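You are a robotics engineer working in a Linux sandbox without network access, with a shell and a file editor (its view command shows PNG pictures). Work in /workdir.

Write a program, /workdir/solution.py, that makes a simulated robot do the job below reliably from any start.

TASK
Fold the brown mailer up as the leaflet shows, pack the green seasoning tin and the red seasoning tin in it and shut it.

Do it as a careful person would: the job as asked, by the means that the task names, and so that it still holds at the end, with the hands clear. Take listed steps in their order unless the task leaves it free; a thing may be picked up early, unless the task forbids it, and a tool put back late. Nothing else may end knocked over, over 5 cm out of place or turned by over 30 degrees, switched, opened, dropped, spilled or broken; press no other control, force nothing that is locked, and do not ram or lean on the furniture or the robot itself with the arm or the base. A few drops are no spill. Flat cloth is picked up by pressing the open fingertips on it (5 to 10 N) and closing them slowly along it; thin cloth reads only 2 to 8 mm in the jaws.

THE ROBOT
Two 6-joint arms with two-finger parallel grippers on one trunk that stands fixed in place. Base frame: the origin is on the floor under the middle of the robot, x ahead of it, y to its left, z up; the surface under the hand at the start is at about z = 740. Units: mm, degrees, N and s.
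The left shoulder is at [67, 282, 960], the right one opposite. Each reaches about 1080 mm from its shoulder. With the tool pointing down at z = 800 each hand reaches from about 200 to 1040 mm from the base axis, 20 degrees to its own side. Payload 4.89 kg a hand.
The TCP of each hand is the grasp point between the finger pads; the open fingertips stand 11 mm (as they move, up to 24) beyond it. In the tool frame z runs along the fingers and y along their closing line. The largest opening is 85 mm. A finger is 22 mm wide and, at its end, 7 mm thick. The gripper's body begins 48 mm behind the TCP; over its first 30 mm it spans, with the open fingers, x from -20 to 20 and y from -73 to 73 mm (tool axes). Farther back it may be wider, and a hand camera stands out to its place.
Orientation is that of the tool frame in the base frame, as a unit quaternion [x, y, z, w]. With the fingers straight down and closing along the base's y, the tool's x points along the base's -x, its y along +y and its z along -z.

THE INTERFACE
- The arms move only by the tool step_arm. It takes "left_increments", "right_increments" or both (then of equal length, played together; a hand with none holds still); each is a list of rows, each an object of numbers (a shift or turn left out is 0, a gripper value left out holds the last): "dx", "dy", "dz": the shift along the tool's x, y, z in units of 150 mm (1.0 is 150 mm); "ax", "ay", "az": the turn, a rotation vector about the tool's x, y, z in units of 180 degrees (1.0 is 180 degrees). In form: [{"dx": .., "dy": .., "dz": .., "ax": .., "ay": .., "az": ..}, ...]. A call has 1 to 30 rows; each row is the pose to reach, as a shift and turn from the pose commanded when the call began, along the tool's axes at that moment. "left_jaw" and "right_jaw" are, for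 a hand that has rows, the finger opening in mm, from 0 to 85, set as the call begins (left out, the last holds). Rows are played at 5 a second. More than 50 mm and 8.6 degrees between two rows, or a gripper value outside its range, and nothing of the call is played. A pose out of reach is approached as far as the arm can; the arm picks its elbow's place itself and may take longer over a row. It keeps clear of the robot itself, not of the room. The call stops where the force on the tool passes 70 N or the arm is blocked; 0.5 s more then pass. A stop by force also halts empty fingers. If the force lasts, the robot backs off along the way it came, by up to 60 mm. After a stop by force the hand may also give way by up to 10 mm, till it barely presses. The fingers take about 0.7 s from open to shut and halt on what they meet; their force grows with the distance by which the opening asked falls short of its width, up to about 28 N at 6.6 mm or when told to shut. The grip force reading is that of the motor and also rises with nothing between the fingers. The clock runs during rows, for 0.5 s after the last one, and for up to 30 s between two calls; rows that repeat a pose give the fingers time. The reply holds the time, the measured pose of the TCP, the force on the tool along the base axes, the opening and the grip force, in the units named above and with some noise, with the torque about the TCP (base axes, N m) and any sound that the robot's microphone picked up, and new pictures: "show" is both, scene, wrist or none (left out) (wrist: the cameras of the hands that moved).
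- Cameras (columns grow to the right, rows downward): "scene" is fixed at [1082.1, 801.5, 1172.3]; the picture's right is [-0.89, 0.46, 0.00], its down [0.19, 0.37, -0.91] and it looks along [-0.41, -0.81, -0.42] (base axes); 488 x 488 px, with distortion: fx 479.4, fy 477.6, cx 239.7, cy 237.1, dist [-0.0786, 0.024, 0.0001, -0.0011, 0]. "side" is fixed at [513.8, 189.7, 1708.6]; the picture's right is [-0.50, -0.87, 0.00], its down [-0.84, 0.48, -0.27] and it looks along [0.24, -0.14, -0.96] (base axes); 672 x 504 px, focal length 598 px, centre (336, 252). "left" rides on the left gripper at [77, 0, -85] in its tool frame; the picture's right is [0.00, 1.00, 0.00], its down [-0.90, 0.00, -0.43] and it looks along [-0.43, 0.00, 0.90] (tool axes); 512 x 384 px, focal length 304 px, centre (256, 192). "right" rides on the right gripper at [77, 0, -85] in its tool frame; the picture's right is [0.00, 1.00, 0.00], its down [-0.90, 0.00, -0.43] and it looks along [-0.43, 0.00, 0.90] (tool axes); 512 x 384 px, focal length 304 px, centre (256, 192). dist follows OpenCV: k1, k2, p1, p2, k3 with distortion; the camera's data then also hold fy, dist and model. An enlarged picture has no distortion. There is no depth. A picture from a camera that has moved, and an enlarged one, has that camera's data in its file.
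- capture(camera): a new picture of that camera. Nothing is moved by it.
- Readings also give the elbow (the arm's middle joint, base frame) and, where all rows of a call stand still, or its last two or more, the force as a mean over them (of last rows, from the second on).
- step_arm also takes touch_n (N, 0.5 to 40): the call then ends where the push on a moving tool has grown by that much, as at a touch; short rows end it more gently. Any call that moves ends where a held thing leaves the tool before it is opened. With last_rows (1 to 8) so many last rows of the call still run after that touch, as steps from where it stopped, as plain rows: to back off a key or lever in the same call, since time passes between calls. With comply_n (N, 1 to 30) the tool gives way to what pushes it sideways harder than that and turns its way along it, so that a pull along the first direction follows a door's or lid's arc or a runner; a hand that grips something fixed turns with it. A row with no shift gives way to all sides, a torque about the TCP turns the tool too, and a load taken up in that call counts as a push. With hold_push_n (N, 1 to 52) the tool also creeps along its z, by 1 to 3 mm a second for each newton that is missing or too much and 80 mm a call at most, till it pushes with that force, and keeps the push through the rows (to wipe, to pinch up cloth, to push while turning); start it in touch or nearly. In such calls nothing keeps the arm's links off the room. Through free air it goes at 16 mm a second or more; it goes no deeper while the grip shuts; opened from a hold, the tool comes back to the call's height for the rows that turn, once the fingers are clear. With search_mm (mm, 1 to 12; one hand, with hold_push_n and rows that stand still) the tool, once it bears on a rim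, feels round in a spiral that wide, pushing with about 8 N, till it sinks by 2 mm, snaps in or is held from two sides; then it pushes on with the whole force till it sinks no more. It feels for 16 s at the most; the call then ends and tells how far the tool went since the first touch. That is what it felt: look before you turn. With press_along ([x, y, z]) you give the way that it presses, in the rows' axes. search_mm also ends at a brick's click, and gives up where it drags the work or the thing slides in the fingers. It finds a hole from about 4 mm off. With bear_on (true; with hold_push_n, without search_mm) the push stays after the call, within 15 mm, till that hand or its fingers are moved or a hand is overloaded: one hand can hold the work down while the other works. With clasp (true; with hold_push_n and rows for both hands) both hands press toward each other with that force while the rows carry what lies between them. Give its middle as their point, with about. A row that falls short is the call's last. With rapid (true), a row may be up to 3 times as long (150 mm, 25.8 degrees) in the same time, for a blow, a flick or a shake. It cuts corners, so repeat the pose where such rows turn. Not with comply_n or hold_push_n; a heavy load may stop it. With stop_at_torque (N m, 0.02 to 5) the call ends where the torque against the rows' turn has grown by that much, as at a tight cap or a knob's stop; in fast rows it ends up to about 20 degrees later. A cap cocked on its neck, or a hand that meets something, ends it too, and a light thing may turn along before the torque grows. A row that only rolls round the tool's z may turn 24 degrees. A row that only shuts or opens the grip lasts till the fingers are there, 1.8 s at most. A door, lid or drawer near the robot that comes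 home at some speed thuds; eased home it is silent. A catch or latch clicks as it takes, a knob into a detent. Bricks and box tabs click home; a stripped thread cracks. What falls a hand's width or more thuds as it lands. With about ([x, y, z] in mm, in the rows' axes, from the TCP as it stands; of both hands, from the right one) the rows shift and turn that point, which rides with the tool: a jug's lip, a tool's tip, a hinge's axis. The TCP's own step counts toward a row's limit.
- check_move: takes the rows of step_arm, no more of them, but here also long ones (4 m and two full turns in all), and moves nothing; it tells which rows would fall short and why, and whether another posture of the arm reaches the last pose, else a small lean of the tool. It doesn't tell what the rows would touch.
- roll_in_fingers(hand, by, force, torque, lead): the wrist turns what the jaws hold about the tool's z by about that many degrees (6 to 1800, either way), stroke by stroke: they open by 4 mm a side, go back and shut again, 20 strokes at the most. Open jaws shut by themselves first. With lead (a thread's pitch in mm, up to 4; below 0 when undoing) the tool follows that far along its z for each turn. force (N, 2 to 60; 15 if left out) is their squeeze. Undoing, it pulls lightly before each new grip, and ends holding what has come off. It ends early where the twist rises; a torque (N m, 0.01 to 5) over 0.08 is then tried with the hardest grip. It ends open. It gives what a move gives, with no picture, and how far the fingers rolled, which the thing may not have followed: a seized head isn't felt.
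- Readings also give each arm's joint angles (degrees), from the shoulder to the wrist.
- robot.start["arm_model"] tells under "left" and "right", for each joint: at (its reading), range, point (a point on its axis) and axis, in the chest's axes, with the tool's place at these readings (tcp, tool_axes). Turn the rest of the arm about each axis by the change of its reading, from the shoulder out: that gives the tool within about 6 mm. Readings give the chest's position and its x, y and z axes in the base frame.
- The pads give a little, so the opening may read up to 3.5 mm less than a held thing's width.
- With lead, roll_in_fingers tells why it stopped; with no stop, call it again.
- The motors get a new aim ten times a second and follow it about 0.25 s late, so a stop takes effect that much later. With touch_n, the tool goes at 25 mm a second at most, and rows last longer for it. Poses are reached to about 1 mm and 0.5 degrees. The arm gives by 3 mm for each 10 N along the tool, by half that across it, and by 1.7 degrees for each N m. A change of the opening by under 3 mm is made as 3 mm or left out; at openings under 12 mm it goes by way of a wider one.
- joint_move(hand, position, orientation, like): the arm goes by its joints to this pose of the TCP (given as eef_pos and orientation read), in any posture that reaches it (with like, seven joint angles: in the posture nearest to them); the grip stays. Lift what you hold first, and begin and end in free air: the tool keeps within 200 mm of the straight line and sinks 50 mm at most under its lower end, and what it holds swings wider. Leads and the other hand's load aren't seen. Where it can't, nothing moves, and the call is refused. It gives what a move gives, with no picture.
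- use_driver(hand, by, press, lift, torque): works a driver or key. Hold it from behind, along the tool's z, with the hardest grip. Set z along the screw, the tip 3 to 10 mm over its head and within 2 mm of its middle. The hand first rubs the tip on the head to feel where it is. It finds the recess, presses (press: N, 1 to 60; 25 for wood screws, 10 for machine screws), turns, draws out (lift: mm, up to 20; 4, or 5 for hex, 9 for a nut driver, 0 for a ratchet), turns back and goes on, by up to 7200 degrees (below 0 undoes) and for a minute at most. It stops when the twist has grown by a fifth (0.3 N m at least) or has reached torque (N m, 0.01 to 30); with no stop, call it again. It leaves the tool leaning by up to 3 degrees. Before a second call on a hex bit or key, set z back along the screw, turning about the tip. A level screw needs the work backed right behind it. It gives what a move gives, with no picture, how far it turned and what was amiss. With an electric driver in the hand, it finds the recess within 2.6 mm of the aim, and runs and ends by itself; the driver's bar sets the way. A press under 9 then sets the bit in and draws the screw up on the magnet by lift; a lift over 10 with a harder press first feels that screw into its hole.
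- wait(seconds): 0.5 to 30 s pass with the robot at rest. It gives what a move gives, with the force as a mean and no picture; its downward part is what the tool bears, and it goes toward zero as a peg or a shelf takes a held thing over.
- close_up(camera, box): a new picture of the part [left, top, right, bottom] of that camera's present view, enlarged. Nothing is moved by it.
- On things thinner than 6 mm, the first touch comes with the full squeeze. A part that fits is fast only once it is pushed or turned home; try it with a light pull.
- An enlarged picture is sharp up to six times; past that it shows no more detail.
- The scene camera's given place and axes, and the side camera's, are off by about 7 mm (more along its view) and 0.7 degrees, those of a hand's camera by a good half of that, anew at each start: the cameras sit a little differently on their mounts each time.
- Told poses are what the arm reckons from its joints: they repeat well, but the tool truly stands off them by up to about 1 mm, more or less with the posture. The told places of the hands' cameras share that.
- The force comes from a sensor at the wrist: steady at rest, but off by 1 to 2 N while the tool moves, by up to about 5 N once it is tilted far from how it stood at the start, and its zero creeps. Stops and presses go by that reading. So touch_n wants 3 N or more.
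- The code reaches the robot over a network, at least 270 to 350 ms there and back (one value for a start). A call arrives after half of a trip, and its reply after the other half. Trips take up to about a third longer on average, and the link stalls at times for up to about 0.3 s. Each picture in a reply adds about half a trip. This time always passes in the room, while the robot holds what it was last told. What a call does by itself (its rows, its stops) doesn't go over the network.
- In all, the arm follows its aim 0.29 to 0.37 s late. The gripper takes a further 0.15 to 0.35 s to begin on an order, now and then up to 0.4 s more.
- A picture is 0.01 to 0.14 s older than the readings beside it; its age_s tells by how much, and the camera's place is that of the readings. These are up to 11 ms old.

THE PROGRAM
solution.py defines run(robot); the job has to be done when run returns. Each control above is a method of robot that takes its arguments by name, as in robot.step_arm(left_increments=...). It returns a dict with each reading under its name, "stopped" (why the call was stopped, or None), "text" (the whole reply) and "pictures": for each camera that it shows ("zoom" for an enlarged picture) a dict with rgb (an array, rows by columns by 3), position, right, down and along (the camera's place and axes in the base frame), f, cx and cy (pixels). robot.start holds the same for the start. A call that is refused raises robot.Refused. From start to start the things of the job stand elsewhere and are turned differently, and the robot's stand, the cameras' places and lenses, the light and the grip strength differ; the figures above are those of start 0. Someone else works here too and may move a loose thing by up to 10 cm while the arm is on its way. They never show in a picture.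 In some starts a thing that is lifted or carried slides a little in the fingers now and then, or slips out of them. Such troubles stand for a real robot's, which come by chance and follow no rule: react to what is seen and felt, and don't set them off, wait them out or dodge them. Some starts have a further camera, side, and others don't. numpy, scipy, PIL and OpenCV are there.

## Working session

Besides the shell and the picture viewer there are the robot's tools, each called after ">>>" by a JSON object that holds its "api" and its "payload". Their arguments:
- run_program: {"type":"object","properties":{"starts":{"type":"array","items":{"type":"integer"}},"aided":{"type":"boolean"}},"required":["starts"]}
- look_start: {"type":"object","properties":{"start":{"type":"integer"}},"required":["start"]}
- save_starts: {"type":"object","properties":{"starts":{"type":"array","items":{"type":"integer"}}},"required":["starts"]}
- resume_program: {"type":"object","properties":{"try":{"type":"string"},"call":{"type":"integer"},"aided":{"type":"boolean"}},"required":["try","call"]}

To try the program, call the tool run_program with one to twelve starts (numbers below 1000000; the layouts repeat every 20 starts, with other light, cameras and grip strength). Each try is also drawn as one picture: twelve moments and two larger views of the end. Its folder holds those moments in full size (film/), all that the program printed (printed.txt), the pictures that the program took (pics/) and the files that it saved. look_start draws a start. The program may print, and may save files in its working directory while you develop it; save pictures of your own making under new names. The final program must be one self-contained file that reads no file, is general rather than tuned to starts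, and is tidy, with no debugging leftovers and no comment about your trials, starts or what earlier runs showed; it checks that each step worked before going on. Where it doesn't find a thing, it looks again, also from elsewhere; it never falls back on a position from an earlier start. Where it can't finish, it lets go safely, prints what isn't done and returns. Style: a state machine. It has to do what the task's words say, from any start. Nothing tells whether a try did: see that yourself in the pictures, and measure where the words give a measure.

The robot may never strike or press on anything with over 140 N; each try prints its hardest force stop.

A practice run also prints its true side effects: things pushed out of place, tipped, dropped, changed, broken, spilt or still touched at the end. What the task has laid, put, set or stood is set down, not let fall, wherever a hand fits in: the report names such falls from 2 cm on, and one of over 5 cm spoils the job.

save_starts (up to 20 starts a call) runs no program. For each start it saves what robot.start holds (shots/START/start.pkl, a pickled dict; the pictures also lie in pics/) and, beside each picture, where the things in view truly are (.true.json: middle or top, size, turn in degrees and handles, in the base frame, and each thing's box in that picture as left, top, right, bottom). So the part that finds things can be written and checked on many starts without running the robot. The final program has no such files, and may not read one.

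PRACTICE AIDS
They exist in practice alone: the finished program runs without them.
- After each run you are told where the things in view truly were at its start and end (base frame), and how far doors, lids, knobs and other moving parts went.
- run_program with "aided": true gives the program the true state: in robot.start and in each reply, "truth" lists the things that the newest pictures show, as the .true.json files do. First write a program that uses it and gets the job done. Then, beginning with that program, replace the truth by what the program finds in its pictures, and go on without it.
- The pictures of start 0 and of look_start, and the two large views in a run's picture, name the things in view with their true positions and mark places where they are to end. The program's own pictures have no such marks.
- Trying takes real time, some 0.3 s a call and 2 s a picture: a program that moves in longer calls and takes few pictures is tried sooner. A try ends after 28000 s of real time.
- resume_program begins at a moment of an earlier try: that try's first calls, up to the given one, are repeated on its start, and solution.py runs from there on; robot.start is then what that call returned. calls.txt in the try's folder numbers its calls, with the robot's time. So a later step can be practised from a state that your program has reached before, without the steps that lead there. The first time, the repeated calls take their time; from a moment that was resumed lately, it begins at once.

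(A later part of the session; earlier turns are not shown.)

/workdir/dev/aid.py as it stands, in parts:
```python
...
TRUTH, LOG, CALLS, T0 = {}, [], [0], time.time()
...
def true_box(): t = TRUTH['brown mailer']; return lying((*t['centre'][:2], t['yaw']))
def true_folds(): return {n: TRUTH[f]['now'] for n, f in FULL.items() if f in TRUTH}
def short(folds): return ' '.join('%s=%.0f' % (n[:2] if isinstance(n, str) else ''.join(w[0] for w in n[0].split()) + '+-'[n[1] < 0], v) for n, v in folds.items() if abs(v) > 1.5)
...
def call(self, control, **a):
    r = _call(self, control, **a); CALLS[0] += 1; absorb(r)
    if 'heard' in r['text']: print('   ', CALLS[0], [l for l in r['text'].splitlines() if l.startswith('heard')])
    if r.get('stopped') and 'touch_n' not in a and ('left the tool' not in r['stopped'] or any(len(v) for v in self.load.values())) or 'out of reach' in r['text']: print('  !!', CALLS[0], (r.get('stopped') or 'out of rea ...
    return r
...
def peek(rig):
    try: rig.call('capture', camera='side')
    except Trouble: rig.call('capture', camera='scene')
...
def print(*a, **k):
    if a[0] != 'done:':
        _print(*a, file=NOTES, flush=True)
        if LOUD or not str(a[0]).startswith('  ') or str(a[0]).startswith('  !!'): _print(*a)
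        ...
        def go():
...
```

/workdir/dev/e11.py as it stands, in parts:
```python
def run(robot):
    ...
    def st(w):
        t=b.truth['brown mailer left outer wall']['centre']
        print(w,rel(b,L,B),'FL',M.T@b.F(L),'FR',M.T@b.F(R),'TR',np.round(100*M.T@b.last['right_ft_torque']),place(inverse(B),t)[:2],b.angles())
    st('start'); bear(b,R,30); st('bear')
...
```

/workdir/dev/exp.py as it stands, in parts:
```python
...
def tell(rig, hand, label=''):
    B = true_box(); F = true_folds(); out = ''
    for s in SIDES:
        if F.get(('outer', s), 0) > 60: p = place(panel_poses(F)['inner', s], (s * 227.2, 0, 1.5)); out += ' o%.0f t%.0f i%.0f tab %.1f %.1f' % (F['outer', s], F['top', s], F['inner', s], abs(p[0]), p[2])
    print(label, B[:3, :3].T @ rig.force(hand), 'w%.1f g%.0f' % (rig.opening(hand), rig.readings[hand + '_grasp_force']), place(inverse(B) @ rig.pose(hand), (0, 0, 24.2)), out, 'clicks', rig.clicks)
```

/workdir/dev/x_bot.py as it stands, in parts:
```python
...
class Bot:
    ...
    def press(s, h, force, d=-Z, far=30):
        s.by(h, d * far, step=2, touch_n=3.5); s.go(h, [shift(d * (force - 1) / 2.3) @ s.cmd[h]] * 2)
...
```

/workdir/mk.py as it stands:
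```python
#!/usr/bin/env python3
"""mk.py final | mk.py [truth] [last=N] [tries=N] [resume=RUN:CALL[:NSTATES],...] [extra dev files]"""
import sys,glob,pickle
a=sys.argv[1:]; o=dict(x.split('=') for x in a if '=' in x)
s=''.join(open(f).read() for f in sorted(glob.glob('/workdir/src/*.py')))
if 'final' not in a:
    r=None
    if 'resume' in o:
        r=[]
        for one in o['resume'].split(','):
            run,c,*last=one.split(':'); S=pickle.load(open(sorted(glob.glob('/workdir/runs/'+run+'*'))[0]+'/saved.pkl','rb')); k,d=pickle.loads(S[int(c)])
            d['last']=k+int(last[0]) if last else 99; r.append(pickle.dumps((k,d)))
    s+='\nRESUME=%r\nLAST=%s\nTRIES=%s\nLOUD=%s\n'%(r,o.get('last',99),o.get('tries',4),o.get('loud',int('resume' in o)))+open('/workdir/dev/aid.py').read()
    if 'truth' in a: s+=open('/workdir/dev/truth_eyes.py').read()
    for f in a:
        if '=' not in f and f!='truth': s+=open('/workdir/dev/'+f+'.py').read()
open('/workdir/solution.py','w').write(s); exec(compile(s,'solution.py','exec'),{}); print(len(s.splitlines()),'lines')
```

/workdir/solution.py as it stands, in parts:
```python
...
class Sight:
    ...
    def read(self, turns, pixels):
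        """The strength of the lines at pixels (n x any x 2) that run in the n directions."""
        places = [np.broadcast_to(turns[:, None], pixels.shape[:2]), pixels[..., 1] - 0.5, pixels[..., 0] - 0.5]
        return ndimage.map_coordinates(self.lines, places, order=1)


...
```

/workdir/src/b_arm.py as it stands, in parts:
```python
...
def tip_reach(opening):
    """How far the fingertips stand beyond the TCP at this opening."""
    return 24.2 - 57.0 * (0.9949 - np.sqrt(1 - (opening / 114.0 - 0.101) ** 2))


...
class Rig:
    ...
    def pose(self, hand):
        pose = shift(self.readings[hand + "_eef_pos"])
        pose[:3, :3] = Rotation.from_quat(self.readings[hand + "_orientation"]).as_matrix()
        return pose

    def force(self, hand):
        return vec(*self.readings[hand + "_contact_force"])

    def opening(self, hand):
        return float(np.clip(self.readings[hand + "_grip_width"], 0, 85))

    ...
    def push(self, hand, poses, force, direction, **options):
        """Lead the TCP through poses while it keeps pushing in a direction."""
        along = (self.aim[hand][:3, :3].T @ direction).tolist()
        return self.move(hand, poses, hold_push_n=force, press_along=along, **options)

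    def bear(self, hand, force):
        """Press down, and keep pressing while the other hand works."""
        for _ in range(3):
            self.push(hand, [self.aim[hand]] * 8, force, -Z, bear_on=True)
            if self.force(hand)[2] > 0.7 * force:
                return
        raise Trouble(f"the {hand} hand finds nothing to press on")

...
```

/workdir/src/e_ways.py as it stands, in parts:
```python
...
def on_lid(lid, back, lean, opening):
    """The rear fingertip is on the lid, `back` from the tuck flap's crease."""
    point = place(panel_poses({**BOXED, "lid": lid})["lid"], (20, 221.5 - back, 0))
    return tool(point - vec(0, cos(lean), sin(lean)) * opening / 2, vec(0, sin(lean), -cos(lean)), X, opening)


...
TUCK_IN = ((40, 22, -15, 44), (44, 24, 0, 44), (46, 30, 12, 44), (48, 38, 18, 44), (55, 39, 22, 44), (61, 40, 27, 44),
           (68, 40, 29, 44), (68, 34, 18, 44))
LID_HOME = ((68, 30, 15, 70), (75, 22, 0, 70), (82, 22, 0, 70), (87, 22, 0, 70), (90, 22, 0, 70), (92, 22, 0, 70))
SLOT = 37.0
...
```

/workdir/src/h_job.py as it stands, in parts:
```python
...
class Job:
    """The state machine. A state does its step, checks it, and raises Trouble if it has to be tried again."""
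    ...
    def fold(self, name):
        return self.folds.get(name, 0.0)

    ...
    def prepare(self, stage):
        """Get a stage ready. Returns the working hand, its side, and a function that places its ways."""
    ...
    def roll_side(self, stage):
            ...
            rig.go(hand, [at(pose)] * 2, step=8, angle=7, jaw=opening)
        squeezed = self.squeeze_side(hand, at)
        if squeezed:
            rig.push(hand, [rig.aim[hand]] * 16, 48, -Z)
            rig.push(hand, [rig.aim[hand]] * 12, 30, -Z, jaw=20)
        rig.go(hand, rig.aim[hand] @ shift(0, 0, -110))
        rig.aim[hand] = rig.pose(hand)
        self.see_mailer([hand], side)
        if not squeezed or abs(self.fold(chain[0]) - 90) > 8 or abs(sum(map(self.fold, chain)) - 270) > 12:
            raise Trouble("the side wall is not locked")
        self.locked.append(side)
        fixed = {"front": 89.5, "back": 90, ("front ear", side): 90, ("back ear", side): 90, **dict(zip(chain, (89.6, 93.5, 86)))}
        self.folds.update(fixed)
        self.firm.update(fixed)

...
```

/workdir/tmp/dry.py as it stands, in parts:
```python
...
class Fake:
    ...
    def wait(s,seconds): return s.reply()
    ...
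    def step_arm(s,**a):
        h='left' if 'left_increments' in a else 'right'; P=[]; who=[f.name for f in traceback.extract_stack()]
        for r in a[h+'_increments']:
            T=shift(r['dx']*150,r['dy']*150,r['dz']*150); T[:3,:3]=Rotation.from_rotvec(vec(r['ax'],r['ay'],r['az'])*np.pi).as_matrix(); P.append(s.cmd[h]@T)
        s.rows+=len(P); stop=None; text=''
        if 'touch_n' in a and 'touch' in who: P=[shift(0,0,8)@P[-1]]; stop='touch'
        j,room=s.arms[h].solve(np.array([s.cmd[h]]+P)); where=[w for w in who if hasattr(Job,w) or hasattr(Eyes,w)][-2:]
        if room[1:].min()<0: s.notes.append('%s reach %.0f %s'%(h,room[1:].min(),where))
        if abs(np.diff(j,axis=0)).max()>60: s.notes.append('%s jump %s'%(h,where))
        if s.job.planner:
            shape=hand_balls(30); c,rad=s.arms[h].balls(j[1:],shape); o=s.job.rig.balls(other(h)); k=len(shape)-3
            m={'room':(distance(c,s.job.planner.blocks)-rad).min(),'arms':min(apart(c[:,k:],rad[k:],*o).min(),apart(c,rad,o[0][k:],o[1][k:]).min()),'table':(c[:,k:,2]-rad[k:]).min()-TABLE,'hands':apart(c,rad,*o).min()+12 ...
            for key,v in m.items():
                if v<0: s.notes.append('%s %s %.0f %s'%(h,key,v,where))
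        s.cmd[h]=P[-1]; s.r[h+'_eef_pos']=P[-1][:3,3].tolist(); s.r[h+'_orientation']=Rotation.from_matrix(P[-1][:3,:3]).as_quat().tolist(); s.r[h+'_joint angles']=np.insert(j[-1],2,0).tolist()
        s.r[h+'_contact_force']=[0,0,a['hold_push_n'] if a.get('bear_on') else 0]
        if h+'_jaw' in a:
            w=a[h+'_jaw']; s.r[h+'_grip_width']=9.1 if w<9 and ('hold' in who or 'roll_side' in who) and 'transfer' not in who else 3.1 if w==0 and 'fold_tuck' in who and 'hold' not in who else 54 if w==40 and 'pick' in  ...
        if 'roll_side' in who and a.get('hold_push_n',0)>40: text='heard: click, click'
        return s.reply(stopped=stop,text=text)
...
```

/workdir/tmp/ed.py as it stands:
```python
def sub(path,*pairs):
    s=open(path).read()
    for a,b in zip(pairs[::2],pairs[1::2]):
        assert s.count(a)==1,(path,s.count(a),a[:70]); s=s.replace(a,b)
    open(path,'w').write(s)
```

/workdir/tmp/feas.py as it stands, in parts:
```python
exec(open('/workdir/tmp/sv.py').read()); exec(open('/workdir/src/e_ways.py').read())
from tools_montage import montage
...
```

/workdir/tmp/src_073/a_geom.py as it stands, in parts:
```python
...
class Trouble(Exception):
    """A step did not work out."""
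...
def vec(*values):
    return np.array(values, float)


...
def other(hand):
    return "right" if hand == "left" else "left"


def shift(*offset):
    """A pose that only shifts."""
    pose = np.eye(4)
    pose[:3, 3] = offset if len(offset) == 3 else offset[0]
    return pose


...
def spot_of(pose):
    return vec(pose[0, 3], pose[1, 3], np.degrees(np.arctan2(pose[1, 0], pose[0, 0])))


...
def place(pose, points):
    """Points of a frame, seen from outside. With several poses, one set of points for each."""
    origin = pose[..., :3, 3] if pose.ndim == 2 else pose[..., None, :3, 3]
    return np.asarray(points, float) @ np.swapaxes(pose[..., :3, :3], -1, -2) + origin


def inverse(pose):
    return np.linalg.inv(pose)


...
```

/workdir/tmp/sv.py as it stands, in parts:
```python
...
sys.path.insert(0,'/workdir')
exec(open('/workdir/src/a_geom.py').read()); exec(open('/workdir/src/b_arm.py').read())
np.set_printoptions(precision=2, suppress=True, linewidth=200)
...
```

```bash
cd /workdir && ls runs/076_start29/film; cat dev/trace.py; sed -n '/#562/,/#652/p' runs/076_start29/notes.txt; sed -n 562,608p runs/076_start29/calls.txt | awk '{printf "%s:%s %s | ", $1,$2,$4}'; echo; sed -n '/#478/,/#533/p' runs/076_start28/notes.txt;  sed -n 478,518p runs/076_start28/calls.txt | awk '{printf "%s:%s %s | ", $1,$2,$4}'
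```

```text
00_0s.png
01_68s.png
02_139s.png
03_232s.png
04_373s.png
05_587s.png
06_814s.png
07_1062s.png
08_1319s.png
09_1631s.png
10_2018s.png
11_2406s.png
_call2 = Rig.call
JOB = []
_init = Job.__init__
def init(self, robot):
    _init(self, robot); JOB.append(self)
Job.__init__ = init
def call2(self, control, **a):
    r = _call2(self, control, **a)
    if control != 'capture' and JOB:
        hand = 'left' if 'left_increments' in a else 'right'; B = true_box(); F = true_folds(); tabs = ''
        for s in SIDES:
            if F.get(('outer', s), 0) > 60 and s not in JOB[0].locked:
                p = place(panel_poses(F)['inner', s], (s * 227.2, 0, 1.5)); tabs += ' tab %.1f %.1f' % (abs(p[0]), p[2])
        keys = {k: v for k, v in F.items() if WATCH(k)}
        SHOWN.update(keys)
        print(file=TRACE, *('   ', CALLS[0], hand[0], (B[:3, :3].T @ self.force(hand)).round(), 'w%.1f' % self.opening(hand), place(inverse(B) @ self.pose(hand), (0, 0, tip_reach(self.opening(hand)))).round(), short(keys) + tabs, spot_of(B).round(), [l for l in r['text'].splitlines() if l.startswith('heard')] or '', (r.get('stopped') or '')[:90])); TRACE.flush()
    return r
Rig.call = call2
WATCH = lambda k: k not in SHOWN or abs(SHOWN[k] - true_folds()[k]) > 1.5
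SHOWN = {}

TRACE = open('trace.txt', 'w')
  #562 2513s 571,200,-74 
    604 mailer q1.55 li=55(53) tu=58(55)
    607 mailer2 q1.56 li=54(53) tu=55(55)
  #607 2651s 570,199,-74 tu=55 li=54
trouble (shut the lid): the lid is not shut
    648 mailer q1.43  prior off 10 li=55(54) tu=56(55)
    652 mailer2 q1.49 li=54(54) tu=55(55)
  #652 2822s 575,201,-76 
562:1836.7 capture | 563:1841.3 step_arm | 564:1842.7 step_arm | 565:1849.5 step_arm | 566:1850.9 step_arm | 567:1855.3 step_arm | 568:1856.7 step_arm | 569:1857.0 capture | 570:1860.9 step_arm | 571:1864.0 step_arm | 572:1866.6 step_arm | 573:1866.9 capture | 574:1873.8 step_arm | 575:1875.2 step_arm | 576:1877.9 step_arm | 577:1880.8 step_arm | 578:1882.8 step_arm | 579:1884.6 step_arm | 580:1886.3 step_arm | 581:1887.9 step_arm | 582:1889.5 step_arm | 583:1891.1 step_arm | 584:1892.7 step_arm | 585:1894.4 step_arm | 586:1896.2 step_arm | 587:1898.0 step_arm | 588:1899.6 step_arm | 589:1901.2 step_arm | 590:1902.5 step_arm | 591:1903.9 step_arm | 592:1916.7 wait | 593:1919.3 step_arm | 594:1923.5 step_arm | 595:1924.9 step_arm | 596:1926.2 step_arm | 597:1927.6 step_arm | 598:1929.0 step_arm | 599:1931.5 step_arm | 600:1938.4 step_arm | 601:1939.8 step_arm | 602:1944.2 step_arm | 603:1946.4 step_arm | 604:1946.7 capture | 605:1955.4 step_arm | 606:1956.8 step_arm | 607:1957.1 capture | 608:1966.6 step_arm | 
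  #478 2206s 660,121,-106 
    515 mailer q1.46 li=93(90) tu=110(90)
    517 mailer2 q1.50 li=91(90) tu=111(90)
  #517 2336s 661,120,-105 tu=111 li=91
  #533 2374s 661,120,-105 
478:1506.9 capture | 479:1513.2 step_arm | 480:1517.6 step_arm | 481:1517.9 capture | 482:1521.7 step_arm | 483:1524.9 step_arm | 484:1527.4 step_arm | 485:1527.7 capture | 486:1533.4 step_arm | 487:1534.7 step_arm | 488:1536.2 step_arm | 489:1539.2 step_arm | 490:1541.1 step_arm | 491:1542.8 step_arm | 492:1544.5 step_arm | 493:1546.0 step_arm | 494:1547.5 step_arm | 495:1549.0 step_arm | 496:1550.6 step_arm | 497:1552.1 step_arm | 498:1553.4 step_arm | 499:1555.2 step_arm | 500:1556.9 step_arm | 501:1558.4 step_arm | 502:1559.9 step_arm | 503:1561.2 step_arm | 504:1562.5 step_arm | 505:1575.3 wait | 506:1577.8 step_arm | 507:1582.4 step_arm | 508:1584.8 step_arm | 509:1586.8 step_arm | 510:1588.3 step_arm | 511:1594.6 step_arm | 512:1595.9 step_arm | 513:1600.7 step_arm | 514:1602.0 step_arm | 515:1602.3 capture | 516:1609.7 step_arm | 517:1610.0 capture | 518:1619.3 step_arm | 
```

```bash
cd /workdir && grep -m1 park runs/076_start21/notes.txt; tail -n +28 runs/076_start21/notes.txt | grep -A60 '#3[0-9][0-9]' | cut -c1-200 | head -60; sed -n 385,406p runs/076_start21/calls.txt | awk '{printf "%s:%s %s | ", $1,$2,$4}'; echo; grep -B6 -A3 '!!' runs/073_start36/notes.txt | cut -c1-170| head -40;  grep -B6 -A3 '!!' runs/073_start37/notes.txt | cut -c1-170| head -30
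```

```text
  park [825.  125.   60.1] (375,225,-45)r-38 l-38 l-37 l-37 (575,150,-60)l-31 l-31 (575,150,-90)r+42 (575,300,-90)r+37 r+37 l-28 (475,150,-30)r+45 l+45 l-37
  #301 1229s 589,144,-58 fr=91 ba=91
    314 mailer q1.47 t-=0() i-=21()
    317 mailer2 q1.40 t-=4() i-=21()
  #317 1303s 588,144,-58 i-=21 t-=4
    336 ['heard: click, click']
    341 mailer q1.42 o-=90() t-=93() i-=85(86)
    343 mailer2 q1.38 o-=91(90) t-=97() i-=90(86)
  #343 1409s 587,146,-57 i-=86 t-=94 o-=90
    375 mailer q1.53 be+=100(97)
    377 mailer2 q1.52 be+=100(97)
  #377 1601s 573,150,-89 be+=100
    387 mailer q1.57 fe+=95(96)
    390 mailer2 q1.50 fe+=96(96)
  #390 1707s 571,149,-89 fe+=96
  !! 399 stopped in row 29 (left hand): the force on the tool passed its limit 
  #399 1767s 575,300,-90 
trouble (crease the second side): the right hand was stopped: stopped in row 29 (left hand): the force on the tool passed its limit at 94 N (the readings are from after the stop); the commanded pose i
  !! 404 stopped in row 8 (left hand): the force on the tool passed its limit a
  !! 405 stopped in row 5 (left hand): the force on the tool passed its limit a
  !! 406 stopped in row 4 (left hand): the force on the tool passed its limit a
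  #406 1794s 576,300,-89 
trouble (crease the second side): the left hand finds nothing to press on
  !! 412 stopped in row 7 (left hand): the force on the tool passed its limit a
  !! 413 stopped in row 6 (left hand): the force on the tool passed its limit a
  !! 414 stopped in row 8 (left hand): the force on the tool passed its limit a
  #414 1827s 573,299,-89 
trouble (crease the second side): the left hand finds nothing to press on
  !! 420 stopped in row 6 (left hand): the force on the tool passed its limit a
  !! 421 stopped in row 7 (left hand): the force on the tool passed its limit a
  #421 1861s 569,300,-90 
trouble (crease the second side): the left hand finds nothing to press on
trouble (put the board back): there is no free way for the board
NOT DONE: crease the second side; roll the second side over; fold one wing in; fold the other wing in; fold the tuck flap; pack the green tin; pack the red tin; shut the lid; put the board back
385:1240.1 step_arm | 386:1245.7 step_arm | 387:1246.1 capture | 388:1254.3 step_arm | 389:1255.7 step_arm | 390:1256.0 capture | 391:1264.3 step_arm | 392:1265.7 step_arm | 393:1267.1 step_arm | 394:1268.5 step_arm | 395:1269.9 step_arm | 396:1276.9 step_arm | 397:1279.1 step_arm | 398:1281.7 step_arm | 399:1288.4 step_arm | 400:1291.7 step_arm | 401:1293.0 step_arm | 402:1293.4 capture | 403:1295.2 capture | 404:1299.5 step_arm | 405:1301.2 step_arm | 406:1302.9 step_arm | 
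trouble (crease the second side): the edge still lies on the table
    329 mailer q0.94 
    343 mailer q0.96 t-=-7() i-=25()
    346 mailer q1.00 t-=-5() i-=25()
  #346 1654s 568,97,-60 i-=25 t-=-5
    348 mailer q0.94 
  !! 360 stopped in row 3 (right hand): the force on the tool passed its limit 
  #360 1731s 566,95,-60 i-=86 t-=93 o-=90
trouble (roll the second side over): the left hand was stopped: stopped in row 3 (right hand): the force on the tool passed its limit at 94 N (the readings are from after
    362 mailer q0.83  prior off 8 o-=47() t-=93() i-=94()
--
    414 mailer q0.96 
    425 ['heard: click, click']
    429 mailer q0.92 o-=92() t-=97() i-=88(86)
    431 mailer q1.13 o-=88() t-=93() i-=85(86)
  #431 2063s 555,85,-59 be-=90 fe-=90 i-=86 t-=94 o-=90
    433 mailer q0.80 
  !! 443 stopped in row 18 (right hand): the force on the tool passed its limit
  #443 2166s 553,85,-60 w-=98
trouble (fold one wing in): the left hand was stopped: stopped in row 18 (right hand): the force on the tool passed its limit at 83 N (the readings are from after the sto
    446 mailer q1.06  prior off 12 li=-3(-1) w-=102(103)
--
    487 mailer q0.97 
    490 mailer q0.87 
    517 mailer q1.07 li=5(-1) w+=105(101)
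  #517 2518s 455,102,-45 li=5 w+=105
    545 mailer q1.28 li=-18(-19) tu=66(68)
  #545 2661s 454,104,-46 tu=66 li=-18
  !! 568 stopped in row 7 (left hand): the held thing left the tool; the comman
  #568 2721s 454,104,-46 
trouble (pack the green tin): the left hand was stopped: stopped in row 7 (left hand): the held thing left the tool; the commanded pose is now the measured one
    570 mailer q1.30  prior off 8 
    295 mailer q1.32 o-=90(90) t-=94() i-=86(86)
  #295 1295s 544,59,-72 i-=86 t-=94 o-=90
    326 mailer q1.47 be+=101(99)
  #326 1476s 526,49,-74 be+=101
    335 mailer q1.35 fe+=96()
  #335 1551s 525,48,-74 fe+=96
  !! 348 stopped in row 1 (left hand): the force on the tool passed its limit a
  #348 1632s 572,225,-74 i+=22
trouble (crease the second side): the right hand was stopped: stopped in row 1 (left hand): the force on the tool passed its limit at 90 N (the readings are from after th
    350 mailer q1.35 t+=-10() i+=12()
    364 mailer q1.34  prior off 12 t+=-3() i+=25()
    367 mailer q1.30 t+=-2() i+=25()
  #367 1735s 555,221,-74 i+=25
    399 ['heard: click, click']
    403 mailer q1.31 o+=91() t+=93() i+=85(86)
  #403 1894s 551,219,-75 be+=90 fe+=90 i+=86 t+=94 o+=90
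  !! 410 stopped (left hand): the force on the tool passed its limit at 84 N (t
    414 mailer q1.35 li=0(0) w+=92()
  #414 1966s 548,221,-74 w+=92
    458 mailer q1.41 li=0(0) w-=98(98)
```

```bash
cd /workdir && ls runs/076_start29/pics | head -8; cat dev/exp.py | head -60; cat > dev/e47.py <<'EOF'

def report(job, hand, tag=''):
    rig = job.rig; B = true_box(); F = true_folds()
    print(tag, CALLS[0], hand[0], 'F', (B[:3, :3].T @ rig.force(hand)).round(), 'T', (B[:3, :3].T @ vec(*rig.readings[hand + '_ft_torque'])).round(1), 'w%.1f' % rig.opening(hand), 'g%.0f' % rig.readings[hand + '_grasp_force'],
          place(inverse(B) @ rig.pose(hand), (0, 0, tip_reach(rig.opening(hand)))).round(1), spot_of(B).round(1), short({k: v for k, v in F.items() if k in ('lid', 'tuck', 'front', 'back') or k[0] == 'wing'}))
_shut, _crease = Job.shut, Job.crease
def shut(self):
    rig = self.rig; go = rig.go; n = [0]
    hand, side, at = self.prepare("shut")
    print('box est', spot_of(inverse(true_box()) @ self.box))
    def watched(h, poses, **o):
        go(h, poses, **o)
        if h == hand and n[0] < 18:
            n[0] += 1
            for cam in ('side', 'scene', other(hand)):
                with contextlib.suppress(Trouble): rig.call('capture', camera=cam)
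            report(self, h, 'step %d' % n[0]); print('      holder', (true_box()[:3, :3].T @ rig.force(other(h))).round())
    rig.go = watched
    self.prepare = lambda stage: (hand, side, at)
    _shut(self)
def crease(self, stage, name):
    rig = self.rig; hand = other(self.stations[stage][1]); call = rig.call
    def watched(control, **a):
        r = call(control, **a)
        if control != 'capture': report(self, hand, control[:4] + ' ' + ''.join(k[0] for k in a if 'incr' in k) + ('P' if 'hold_push_n' in a else '') + str(r.get('stopped') or '')[:20])
        return r
    rig.call = watched
    self.prepare(stage)
    for _ in range(12): rig.wait(0.6)
    peek(rig); rig.call('capture', camera=hand)
    raise Trouble('end')
Job.shut, Job.crease = shut, crease
EOF
./mk.py resume=076_start21:390:1,076_start29:562:1 tries=1 e47
```

```text
000_left.json
000_left.png
000_right.json
000_right.png
000_scene.json
000_scene.png
000_side.json
000_side.png
def run(robot):
    absorb(robot.start); job = Job(robot); first, d = pickle.loads(RESUME)
    for k in KEEP: setattr(job, k, d[k])
    job.eyes.__dict__.update(d['eyes']); job.planner = Planner(job.rig.arms, job.table, d['leaflet']); job.rig.aim = d['aim']; TRUTH.update(d['truth'])
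    if job.holding: job.rig.busy.add(job.holding[1])
    try: experiment(job, job.rig)
    finally: dump(job)
def tell(rig, hand, label=''):
    B = true_box(); F = true_folds(); out = ''
    for s in SIDES:
        if F.get(('outer', s), 0) > 60: p = place(panel_poses(F)['inner', s], (s * 227.2, 0, 1.5)); out += ' o%.0f t%.0f i%.0f tab %.1f %.1f' % (F['outer', s], F['top', s], F['inner', s], abs(p[0]), p[2])
    print(label, B[:3, :3].T @ rig.force(hand), 'w%.1f g%.0f' % (rig.opening(hand), rig.readings[hand + '_grasp_force']), place(inverse(B) @ rig.pose(hand), (0, 0, 24.2)), out, 'clicks', rig.clicks)
2377 lines
```

```bash
cd /workdir && python3 - <<'EOF'
exec(open('tmp/ed.py').read())
sub('mk.py',"d['last']=","d.pop('margins',None); d['last']=")
EOF
grep -n "margins" dev/aid.py | cut -c1-80; ./mk.py resume=076_start21:390:1,076_start29:562:1 tries=1 e47; ls -la solution.py
```

```text
53:        job.eyes.__dict__.update(d['eyes']); job.planner = Planner(job.rig, j
2377 lines
-rw-r--r-- 1 agent agent 172146 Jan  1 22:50 solution.py
```

>>> {"api": "resume_program", "payload": {"try": "076_start21", "call": 390, "aided": true}}

```text
start 21: the program ran to its end; ended at 1308 s after 25 calls; force stops 0; side effects: tin board was pushed out of place; gift box left side is still touched; gift box left roll is still touched; gift box left inner is still touched; picture: runs/077_start21/film.png
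truly, at the start (base frame, mm): brown mailer middle [430.0, 621.0, 741.0], turned -57.0 degrees; seasoning tin middle [484.0, 333.0, 756.0], turned -120.0 degrees; brown mailer inside top [433.0, 623.0, 743.0], turned -57.0 degrees; seasoning tin middle [571.0, 284.0, 756.0], turned -120.0 degrees; brown mailer front wall middle [358.0, 574.0, 741.0], turned to 0.0 degrees (shut 90.0, open 0.0); brown mailer right front ear middle [422.0, 480.0, 741.0], turned to -0.0 degrees (shut 90.0, open 0.0); brown mailer right outer wall middle [498.0, 516.0, 741.0], turned to -0.0 degrees (shut 90.0, open 0.0); brown mailer right wall top middle [517.0, 487.0, 741.0], turned to 0.0 degrees (shut 90.0, open 0.0); brown mailer left front ear middle [297.0, 670.0, 741.0], turned to -0.0 degrees (shut 90.0, open 0.0); brown mailer right inner wall middle [536.0, 458.0, 741.0], turned to 0.0 degrees (shut 90.0, open 0.0); brown mailer right back ear middle [562.0, 572.0, 741.0], turned to 0.0 degrees (shut 90.0, open 0.0); brown mailer back wall middle [502.0, 668.0, 741.0], turned to -0.0 degrees (shut 90.0, open 0.0); prep board middle [527.0, 309.0, 743.0], turned -120.0 degrees; brown mailer left outer wall middle [361.0, 726.0, 741.0], turned to -0.0 degrees (shut 90.0, open 0.0); brown mailer left wall top middle [342.0, 755.0, 741.0], turned to 0.0 degrees (shut 90.0, open 0.0); brown mailer left back ear middle [438.0, 762.0, 741.0], turned to 0.0 degrees (shut 90.0, open 0.0)
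truly, at the end (base frame, mm): brown mailer middle [576.0, 300.0, 742.0], turned -90.0 degrees; seasoning tin middle [779.0, 148.0, 756.0], turned -120.0 degrees; brown mailer inside top [580.0, 300.0, 743.0], turned -90.0 degrees; seasoning tin middle [866.0, 97.0, 756.0], turned -120.0 degrees; brown mailer left inner wall middle [577.0, 387.0, 773.0], turned to 85.9 degrees (shut 90.0, open 0.0); brown mailer left outer wall middle [577.0, 394.0, 773.0], turned to 89.9 degrees (shut 90.0, open 0.0); brown mailer left wall top middle [577.0, 390.0, 804.0], turned to 94.6 degrees (shut 90.0, open 0.0); brown mailer left front ear middle [547.0, 391.0, 772.0], turned to 89.5 degrees (shut 90.0, open 0.0); brown mailer tuck flap middle [619.0, 300.0, 935.0], turned to 19.2 degrees (shut 90.0, open 0.0); brown mailer left lid wing middle [630.0, 406.0, 857.0], turned to 0.4 degrees (shut 90.0, open 0.0); brown mailer back wall middle [631.0, 300.0, 773.0], turned to 89.7 degrees (shut 90.0, open 0.0); brown mailer front wall middle [523.0, 300.0, 773.0], turned to 90.2 degrees (shut 90.0, open 0.0); brown mailer lid middle [630.0, 300.0, 857.0], turned to 1.4 degrees (shut 90.0, open 0.0); brown mailer right lid wing middle [630.0, 195.0, 857.0], turned to -1.4 degrees (shut 90.0, open 0.0); brown mailer right back ear middle [607.0, 213.0, 772.0], turned to 97.4 degrees (shut 90.0, open 0.0); brown mailer right front ear middle [546.0, 213.0, 772.0], turned to 95.5 degrees (shut 90.0, open 0.0)
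truly, parts that move: brown mailer front wall turns from 90 (shut) to 0 (open) degrees: 0 at the start, 0 to 151.2 on the way, 90.2 at the end; brown mailer right front ear turns from 90 (shut) to 0 (open) degrees: -0 at the start, -39.3 to 162.5 on the way, 95.5 at the end; brown mailer right outer wall turns from 90 (shut) to 0 (open) degrees: -0 at the start, -0.1 to 0.8 on the way, -0 at the end; brown mailer right wall top turns from 90 (shut) to 0 (open) degrees: 0 at the start, 0 to 1.8 on the way, 0.4 at the end; brown mailer left front ear turns from 90 (shut) to 0 (open) degrees: -0 at the start, -39.3 to 149.3 on the way, 89.5 at the end; brown mailer right inner wall turns from 90 (shut) to 0 (open) degrees: 0 at the start, -0.2 to 0 on the way, -0.2 at the end; brown mailer right back ear turns from 90 (shut) to 0 (open) degrees: 0 at the start, -32.7 to 163.6 on the way, 97.4 at the end; brown mailer back wall turns from 90 (shut) to 0 (open) degrees: -0 at the start, -0 to 149.3 on the way, 89.7 at the end
 fr=90 ba=90 tu=19
step r 392 l F [-2. -1. 37.] T [-2.2 -0.1 -0.2] w9.2 g41 [-90.6  20.2  10.9] [572. 149. -90.] fr=90 ba=90 tu=19
step l 393 l F [-1. -1. 14.] T [-1.  -0.2 -0.2] w9.2 g41 [-90.7  20.   12.1] [572. 149. -90.] fr=90 ba=90 tu=19
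step l 394 l F [-2.  0.  1.] T [-0.1 -0.2 -0.2] w9.2 g41 [-90.1  19.2  13.4] [574. 150. -90.] fr=90 ba=90 tu=19
step l 395 l F [-1.  1. -0.] T [-0.1 -0.2 -0.1] w9.2 g40 [-90.3  19.4  14.1] [577. 275. -90.] fr=90 ba=90 tu=19
step l 396 l F [-0.  0.  0.] T [-0.  -0.2 -0.1] w9.2 g41 [-90.   19.1  14. ] [578. 300. -90.] fr=90 ba=90 tu=19
step lP 397 l F [-0.  5. 34.] T [-1.9 -0.2 -0.1] w9.2 g41 [-90.2  19.7  11. ] [578. 300. -90.] fr=90 ba=90 tu=19
step r 398 l F [-0.  4. 33.] T [-1.7 -0.3 -0.1] w9.2 g40 [-90.2  19.4  11. ] [578. 300. -90.] fr=90 ba=90 tu=19
step r 399 l F [ 0.  4. 35.] T [-2.1 -0.2 -0.1] w9.2 g41 [-90.3  19.3  11.1] [578. 300. -90.] fr=90 ba=90 tu=19
step r 400 l F [-0. 12. 32.] T [-1.5 -0.1 -0.1] w9.2 g40 [-90.2  19.9  11.2] [577. 300. -90.] fr=90 ba=90 tu=19
wait  402 l F [ 0.  6. 35.] T [-2.  -0.2 -0.1] w9.2 g41 [-90.3  19.8  11.1] [577. 300. -90.] fr=90 ba=90 tu=19
wait  403 l F [-0.  6. 34.] T [-1.9 -0.2 -0.1] w9.2 g41 [-90.3  19.7  11. ] [577. 300. -90.] fr=90 ba=90 tu=19
wait  404 l F [ 0.  3. 37.] T [-2.2 -0.2 -0.1] w9.2 g41 [-90.2  19.7  11.1] [577. 300. -90.] fr=90 ba=90 tu=19
wait  405 l F [-0.  4. 36.] T [-2.2 -0.2 -0.2] w9.2 g41 [-90.3  19.7  11.1] [577. 300. -90.] fr=90 ba=90 tu=19
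wait  406 l F [ -2. -10.  38.] T [-2.9 -0.3 -0.2] w9.2 g40 [-90.4  19.6  11. ] [577. 300. -90.] fr=90 ba=90 tu=19
wait  407 l F [-2.  2. 36.] T [-2.1 -0.1 -0.1] w9.2 g41 [-90.4  19.6  11.1] [577. 300. -90.] fr=90 ba=90 tu=19
wait  408 l F [-2.  0. 35.] T [-2.2 -0.1 -0.1] w9.2 g41 [-90.4  19.5  11.1] [577. 300. -90.] fr=90 ba=90 tu=19
wait  409 l F [-1.  7. 34.] T [-1.8 -0.2 -0.1] w9.2 g41 [-90.4  19.5  11.1] [577. 300. -90.] fr=90 ba=90 tu=19
wait  410 l F [ 0.  4. 34.] T [-2.  -0.2 -0.1] w9.2 g41 [-90.4  19.4  11.1] [577. 300. -90.] fr=90 ba=90 tu=19
wait  411 l F [-1. -2. 33.] T [-1.1 -0.2 -0.2] w9.2 g41 [-90.4  19.4  10.9] [577. 300. -90.] fr=90 ba=90 tu=19
wait  412 l F [-1.  6. 34.] T [-1.8 -0.1 -0.1] w9.2 g41 [-90.4  20.4  11.1] [576. 300. -90.] fr=90 ba=90 tu=19
wait  413 l F [-0.  6. 36.] T [-1.9 -0.2 -0.1] w9.2 g41 [-90.4  20.4  11.1] [576. 300. -90.] fr=90 ba=90 tu=19
  #415 1500s 576,299,-89 fr=90 tu=22 ba=90 be+=100 be-=90 fe+=96 fe-=90 i-=86 t-=94 o-=90
trouble (crease the second side): end
NOT DONE
```

>>> {"api": "resume_program", "payload": {"try": "076_start29", "call": 562, "aided": true}}

```text
start 29: the program ran to its end; ended at 1990 s after 99 calls; force stops 0; side effects: tin board was pushed out of place; picture: runs/078_start29/film.png
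truly, at the start (base frame, mm): brown mailer middle [380.0, 720.0, 741.0], turned -81.0 degrees; seasoning tin middle [390.0, 391.0, 756.0], turned 178.0 degrees; brown mailer inside top [384.0, 721.0, 743.0], turned -81.0 degrees; seasoning tin middle [387.0, 291.0, 756.0], turned 178.0 degrees; brown mailer left front ear middle [279.0, 819.0, 741.0], turned to -0.0 degrees (shut 90.0, open 0.0); brown mailer left inner wall middle [349.0, 912.0, 741.0], turned to 0.0 degrees (shut 90.0, open 0.0); brown mailer left wall top middle [354.0, 878.0, 741.0], turned to 0.0 degrees (shut 90.0, open 0.0); brown mailer left outer wall middle [360.0, 843.0, 741.0], turned to -0.0 degrees (shut 90.0, open 0.0); brown mailer front wall middle [296.0, 706.0, 741.0], turned to 0.0 degrees (shut 90.0, open 0.0); brown mailer left back ear middle [445.0, 846.0, 741.0], turned to 0.0 degrees (shut 90.0, open 0.0); prep board middle [388.0, 341.0, 743.0], turned 178.0 degrees; brown mailer back wall middle [465.0, 734.0, 741.0], turned to -0.0 degrees (shut 90.0, open 0.0); brown mailer left lid wing middle [531.0, 851.0, 741.0], turned to 0.0 degrees (shut 90.0, open 0.0); brown mailer right front ear middle [316.0, 594.0, 741.0], turned to -0.0 degrees (shut 90.0, open 0.0)
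truly, at the end (base frame, mm): brown mailer left wall top middle [545.0, 287.0, 804.0], turned to 93.6 degrees (shut 90.0, open 0.0); brown mailer left lid wing middle [546.0, 276.0, 817.0], turned to 97.3 degrees (shut 90.0, open 0.0); brown mailer left outer wall middle [545.0, 290.0, 773.0], turned to 89.6 degrees (shut 90.0, open 0.0); brown mailer lid middle [580.0, 203.0, 835.0], turned to 53.5 degrees (shut 90.0, open 0.0); brown mailer tuck flap middle [513.0, 185.0, 856.0], turned to 55.4 degrees (shut 90.0, open 0.0); brown mailer back wall middle [621.0, 215.0, 773.0], turned to 90.8 degrees (shut 90.0, open 0.0); brown mailer front wall middle [518.0, 186.0, 773.0], turned to 90.6 degrees (shut 90.0, open 0.0); brown mailer right lid wing middle [588.0, 124.0, 817.0], turned to 98.9 degrees (shut 90.0, open 0.0); brown mailer right wall top middle [594.0, 113.0, 804.0], turned to 93.5 degrees (shut 90.0, open 0.0); brown mailer right inner wall middle [593.0, 117.0, 773.0], turned to 85.9 degrees (shut 90.0, open 0.0); prep board middle [842.0, 298.0, 743.0], turned 178.0 degrees; mailer leaflet middle [747.0, 792.0, 873.0], turned -79.0 degrees
truly, parts that move: brown mailer left front ear turns from 90 (shut) to 0 (open) degrees: -0 at the start, -39.8 to 161.6 on the way, 89.5 at the end; brown mailer left inner wall turns from 90 (shut) to 0 (open) degrees: 0 at the start, 0 to 104 on the way, 85.8 at the end; brown mailer left wall top turns from 90 (shut) to 0 (open) degrees: 0 at the start, 0 to 98.4 on the way, 93.6 at the end; brown mailer left outer wall turns from 90 (shut) to 0 (open) degrees: -0 at the start, -0.2 to 90.6 on the way, 89.6 at the end; brown mailer front wall turns from 90 (shut) to 0 (open) degrees: 0 at the start, 0 to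 151.3 on the way, 90.6 at the end; brown mailer left back ear turns from 90 (shut) to 0 (open) degrees: 0 at the start, -31.7 to 164.9 on the way, 89.5 at the end; brown mailer back wall turns from 90 (shut) to 0 (open) degrees: -0 at the start, -0 to 149.1 on the way, 90.8 at the end; brown mailer left lid wing turns from 90 (shut) to 0 (open) degrees: 0 at the start, 0 to 165.3 on the way, 97.3 at the end
 li=35 tu=68 w-=97 w+=99
      holder [ 1. -3. 29.]
step 5 593 l F [-2. -1.  4.] T [ 0.3 -0.3  0. ] w44.0 g1 [-20.1 -16.2 134.8] [569. 200. -74.] fr=90 ba=91 li=36 tu=69 w-=97 w+=99
      holder [ 1. -2. 28.]
step 6 597 l F [ 1. -1.  2.] T [ 0. -0.  0.] w44.0 g0 [-19.8 -19.5 124.4] [569. 200. -74.] fr=90 ba=91 li=39 tu=86 w-=97 w+=99
      holder [ 1. -2. 28.]
step 7 601 l F [-0. -2.  2.] T [-0.   0.1  0. ] w44.0 g1 [-20.2 -17.3 113.7] [569. 200. -74.] fr=90 ba=91 li=41 tu=104 w-=97 w+=99
      holder [ 1. -2. 28.]
step 8 605 l F [ 3. -4.  2.] T [-0.   0.2  0.1] w44.4 g2 [-19.7 -13.9 104.7] [570. 200. -74.] fr=90 ba=90 li=45 tu=116 w-=97 w+=99
      holder [ 1. -2. 29.]
step 9 609 l F [ 2. -2.  2.] T [0.1 0.2 0.1] w45.1 g3 [-19.9 -17.7  97.5] [570. 200. -74.] fr=90 ba=91 li=50 tu=116 w-=97 w+=99
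      holder [ 1. -2. 29.]
step 10 613 l F [ 2. -3.  1.] T [0.2 0.3 0.2] w45.1 g4 [-19.5 -20.3  88.9] [570. 200. -75.] fr=90 ba=90 li=57 tu=116 w-=97 w+=99
      holder [ 1. -3. 29.]
step 11 617 l F [ 4. -2.  1.] T [0.2 0.3 0.2] w45.1 g3 [-19.7 -23.2  81.4] [570. 200. -75.] fr=90 ba=90 li=64 tu=114 w-=97 w+=99
      holder [ 1. -2. 29.]
step 12 621 l F [ 2.  1. -1.] T [0.1 0.2 0.1] w44.0 g1 [-19.9 -29.7  86. ] [570. 200. -75.] fr=90 ba=91 li=64 tu=106 w-=97 w+=99
      holder [ 1. -3. 29.]
step 13 625 l F [1. 0. 1.] T [0.1 0.2 0.1] w69.9 g1 [-20.5 -46.4  85.1] [570. 200. -74.] fr=89 ba=91 li=64 tu=69 w-=97 w+=99
      holder [ 1. -2. 29.]
step 14 629 l F [-0.  1.  2.] T [ 0.1 -0.   0. ] w69.9 g2 [-20.6 -57.8  88.3] [570. 200. -74.] fr=89 ba=91 li=72 tu=69 w-=97 w+=99
      holder [ 1. -2. 29.]
step 15 633 l F [-1. -0.  2.] T [ 0.1 -0.   0. ] w69.9 g1 [-20.5 -60.5  78.3] [570. 200. -74.] fr=89 ba=91 li=79 tu=69 w-=97 w+=99
      holder [ 1. -2. 28.]
step 16 637 l F [-1. -1.  5.] T [ 0.3 -0.   0. ] w69.9 g1 [-20.5 -60.9  71.9] [570. 200. -74.] fr=90 ba=91 li=84 tu=63 w-=97 w+=99
      holder [ 1. -2. 28.]
step 17 641 l F [-1.  1.  8.] T [0.3 0.  0. ] w70.7 g2 [-20.5 -60.2  69.2] [570. 200. -74.] fr=91 ba=91 li=85 tu=58 w-=97 w+=99
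      holder [ 1. -2. 28.]
step 18 645 l F [-2.  2. 11.] T [0.5 0.  0.1] w71.0 g4 [-20.4 -59.6  67.9] [570. 200. -74.] fr=91 ba=91 li=86 tu=53 w-=97 w+=99
      holder [ 1. -2. 28.]
    658 mailer q1.55 li=55(54) tu=58(55)
    661 mailer2 q1.57 li=54(54) tu=55(55)
  #661 2274s 570,199,-74 fr=90 tu=55 ba=90 li=54 be+=90 be-=90 fe+=90 fe-=90 i+=86 t+=94 o+=90 i-=86 t-=94 o-=90 w-=98 w+=101
trouble (shut the lid): the lid is not shut
NOT DONE
```

```bash
cd /workdir
python3 - <<'EOF'
exec(open('tmp/ed.py').read())
sub('src/e_ways.py','''LID_HOME = ((68, 30, 15, 70), (75, 22, 0, 70), (82, 22, 0, 70), (87, 22, 0, 70), (90, 22, 0, 70), (92, 22, 0, 70))''',
'''LID_HOME = ((72, 28, 10, 44), (77, 22, 0, 44), (83, 22, 0, 44), (88, 22, 0, 44), (91, 22, 0, 44), (93, 22, 0, 44))''')
sub('src/b_arm.py','''        """Press down, and keep pressing while the other hand works."""
        for _ in range(3):
            self.push(hand, [self.aim[hand]] * 8, force, -Z, bear_on=True)
            if self.force(hand)[2] > 0.7 * force:
                return
''','''        """Aim below what the hand rests on, so that the arm's give keeps a push on it while the other hand works."""
        for _ in range(7):
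            missing = force - self.force(hand)[2]
            if missing < 4:
                return
            self.go(hand, [shift(-min(missing / 3.5, 7) * Z) @ self.aim[hand]] * 3, step=3)
''')
sub('src/h_job.py','''        if not squeezed or abs(self.fold(chain[0]) - 90) > 8 or abs(sum(map(self.fold, chain)) - 270) > 12:
            raise Trouble("the side wall is not locked")
''','''        home = rig.clicks >= 2 or abs(sum(map(self.fold, chain)) - 270) < 12
        if not (squeezed and home and abs(self.fold(chain[0]) - 90) < 8):
            raise Trouble("the side wall is not locked")
        rig.clicks = 0
''')
EOF
cat > tmp/k1.py <<'EOF'
exec(open('/workdir/tmp/lg.py').read())
prev=None
for st in TUCK_IN+LID_HOME:
    p=on_lid(*st); tips=place(p,[(0,s*(st[3]/2+d),tip_reach(st[3])) for s in (-1,1) for d in (0,7)])
    print(st,tips[np.argsort(tips[:,1])][:,1:].ravel())
EOF
python3 tmp/k1.py
```

```text
(40, 22, -15, 44) [-47.1 141.9 -40.4 140.1   2.1 128.7   8.9 126.9]
(44, 24, 0, 44) [-51.8 123.4 -44.8 123.4  -0.8 123.4   6.2 123.4]
(46, 30, 12, 44) [-48.4 106.7 -41.6 108.2   1.5 117.3   8.3 118.8]
(48, 38, 18, 44) [-42.9  94.4 -36.3  96.5   5.6 110.1  12.2 112.3]
(55, 39, 22, 44) [-46.1  84.2 -39.6  86.8   1.2 103.3   7.7 105.9]
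(61, 40, 27, 44) [-47.1  73.9 -40.9  77.1  -1.7  97.1   4.6 100.3]
(68, 40, 29, 44) [-49.8  65.3 -43.7  68.7  -5.2  90.1   0.9  93.4]
(68, 34, 18, 44) [-59.3  76.5 -52.7  78.7 -10.8  92.3  -4.1  94.5]
(72, 28, 10, 44) [-68.5  80.7 -61.6  81.9 -18.3  89.6 -11.4  90.8]
(77, 22, 0, 44) [-77.   84.5 -70.   84.5 -26.   84.5 -19.   84.5]
(83, 22, 0, 44) [-78.7  76.  -71.7  76.  -27.7  76.  -20.7  76. ]
(88, 22, 0, 44) [-79.4  68.9 -72.4  68.9 -28.4  68.9 -21.4  68.9]
(91, 22, 0, 44) [-79.5  64.6 -72.5  64.6 -28.5  64.6 -21.5  64.6]
(93, 22, 0, 44) [-79.5  61.7 -72.5  61.7 -28.5  61.7 -21.5  61.7]
```

```bash
cd /workdir && python3 - <<'EOF'
exec(open('tmp/ed.py').read())
sub('src/e_ways.py','(88, 22, 0, 44), (91, 22, 0, 44), (93, 22, 0, 44))','(87, 22, 0, 44), (90, 22, 0, 44), (92, 22, 0, 44))')
EOF
cat > dev/e48.py <<'EOF'

_shut, _crease = Job.shut, Job.crease
def shut(self):
    rig = self.rig; go = rig.go; n = [0]; out = []
    hand, side, at = self.prepare("shut")
    self.box = self.box @ shift(OFF)
    print('box est', spot_of(inverse(true_box()) @ self.box))
    def watched(h, poses, **o):
        go(h, poses, **o)
        if h == hand and n[0] < 18:
            n[0] += 1
            if n[0] > 8:
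                peek(rig); F = true_folds(); out.append('%.0f/%.0f/%.0fN/%.0f' % (F['lid'] + F['back'] - 90, F['tuck'], rig.force(h)[2], rig.force(other(h))[2]))
    rig.go = watched
    self.prepare = lambda stage: (hand, side, at)
    try: _shut(self)
    finally: print(' '.join(out)); peek(rig); print(short(true_folds()))
OFF = vec(0, 0, 0)
FORCES = []
def crease(self, stage, name):
    rig = self.rig; hand = other(self.stations[stage][1]); call = rig.call
    def watched(control, **a):
        r = call(control, **a)
        if control != 'capture': FORCES.append(('*' if hand + '_increments' in a else '') + ('!' if r.get('stopped') else '') + '%.0f' % rig.force(hand)[2] + ('(%.0f)' % np.hypot(*rig.force(hand)[:2]) if np.hypot(*rig.force(hand)[:2]) > 8 else ''))
        return r
    rig.call = watched
    _crease(self, stage, name)
_dump = dump
def dump(job): print(' '.join(FORCES)); _dump(job)
Job.shut, Job.crease = shut, crease
EOF
./mk.py resume=076_start21:390:3,076_start29:562:1 tries=2 loud=0 e48
```

```text
2378 lines
```

>>> {"api": "resume_program", "payload": {"try": "076_start29", "call": 562, "aided": true}}

```text
start 29: the program ran to its end; ended at 1973 s after 58 calls; force stops 0; side effects: tin board was pushed out of place; picture: runs/079_start29/film.png
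truly, at the start (base frame, mm): brown mailer middle [380.0, 720.0, 741.0], turned -81.0 degrees; seasoning tin middle [390.0, 391.0, 756.0], turned 178.0 degrees; brown mailer inside top [384.0, 721.0, 743.0], turned -81.0 degrees; seasoning tin middle [387.0, 291.0, 756.0], turned 178.0 degrees; brown mailer left front ear middle [279.0, 819.0, 741.0], turned to -0.0 degrees (shut 90.0, open 0.0); brown mailer left inner wall middle [349.0, 912.0, 741.0], turned to 0.0 degrees (shut 90.0, open 0.0); brown mailer left wall top middle [354.0, 878.0, 741.0], turned to 0.0 degrees (shut 90.0, open 0.0); brown mailer left outer wall middle [360.0, 843.0, 741.0], turned to -0.0 degrees (shut 90.0, open 0.0); brown mailer front wall middle [296.0, 706.0, 741.0], turned to 0.0 degrees (shut 90.0, open 0.0); brown mailer left back ear middle [445.0, 846.0, 741.0], turned to 0.0 degrees (shut 90.0, open 0.0); prep board middle [388.0, 341.0, 743.0], turned 178.0 degrees; brown mailer back wall middle [465.0, 734.0, 741.0], turned to -0.0 degrees (shut 90.0, open 0.0); brown mailer left lid wing middle [531.0, 851.0, 741.0], turned to 0.0 degrees (shut 90.0, open 0.0); brown mailer right front ear middle [316.0, 594.0, 741.0], turned to -0.0 degrees (shut 90.0, open 0.0)
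truly, at the end (base frame, mm): brown mailer left wall top middle [545.0, 287.0, 804.0], turned to 93.6 degrees (shut 90.0, open 0.0); brown mailer left outer wall middle [544.0, 290.0, 773.0], turned to 89.6 degrees (shut 90.0, open 0.0); brown mailer left lid wing middle [549.0, 277.0, 780.0], turned to 97.3 degrees (shut 90.0, open 0.0); brown mailer lid middle [570.0, 200.0, 803.0], turned to 90.1 degrees (shut 90.0, open 0.0); brown mailer back wall middle [621.0, 214.0, 773.0], turned to 91.0 degrees (shut 90.0, open 0.0); brown mailer tuck flap middle [520.0, 186.0, 774.0], turned to 89.5 degrees (shut 90.0, open 0.0); brown mailer front wall middle [517.0, 186.0, 773.0], turned to 89.3 degrees (shut 90.0, open 0.0); brown mailer right wall top middle [593.0, 113.0, 804.0], turned to 93.5 degrees (shut 90.0, open 0.0); brown mailer right inner wall middle [592.0, 117.0, 773.0], turned to 85.9 degrees (shut 90.0, open 0.0); brown mailer right outer wall middle [594.0, 110.0, 773.0], turned to 89.6 degrees (shut 90.0, open 0.0); mailer leaflet middle [747.0, 792.0, 873.0], turned -79.0 degrees; prep board middle [842.0, 298.0, 743.0], turned 178.0 degrees
truly, parts that move: brown mailer left front ear turns from 90 (shut) to 0 (open) degrees: -0 at the start, -0 to 89.5 on the way, 89.5 at the end; brown mailer left inner wall turns from 90 (shut) to 0 (open) degrees: 0 at the start, 0 to 85.8 on the way, 85.8 at the end; brown mailer left wall top turns from 90 (shut) to 0 (open) degrees: 0 at the start, 0 to 93.6 on the way, 93.6 at the end; brown mailer left outer wall turns from 90 (shut) to 0 (open) degrees: -0 at the start, -0 to 89.6 on the way, 89.6 at the end; brown mailer front wall turns from 90 (shut) to 0 (open) degrees: 0 at the start, 0 to 90.2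 on the way, 89.3 at the end; brown mailer left back ear turns from 90 (shut) to 0 (open) degrees: 0 at the start, 0 to 0 on the way, 0 at the end; brown mailer back wall turns from 90 (shut) to 0 (open) degrees: -0 at the start, -0 to 91.2 on the way, 91 at the end; brown mailer left lid wing turns from 90 (shut) to 0 (open) degrees: 0 at the start, 0 to 97.3 on the way, 97.3 at the end
box est [0.7 1.6 0.4]
57/116/2N/25 64/114/1N/25 65/106/0N/25 70/104/1N/25 75/102/2N/25 81/98/3N/25 86/95/3N/25 89/92/3N/25 91/90/3N/25 91/90/0N/24
fr=89 ba=91 li=90 tu=90 fe-=90 be-=90 o-=90 t-=94 i-=86 w-=97 fe+=90 be+=90 o+=90 t+=94 i+=86 w+=99
```

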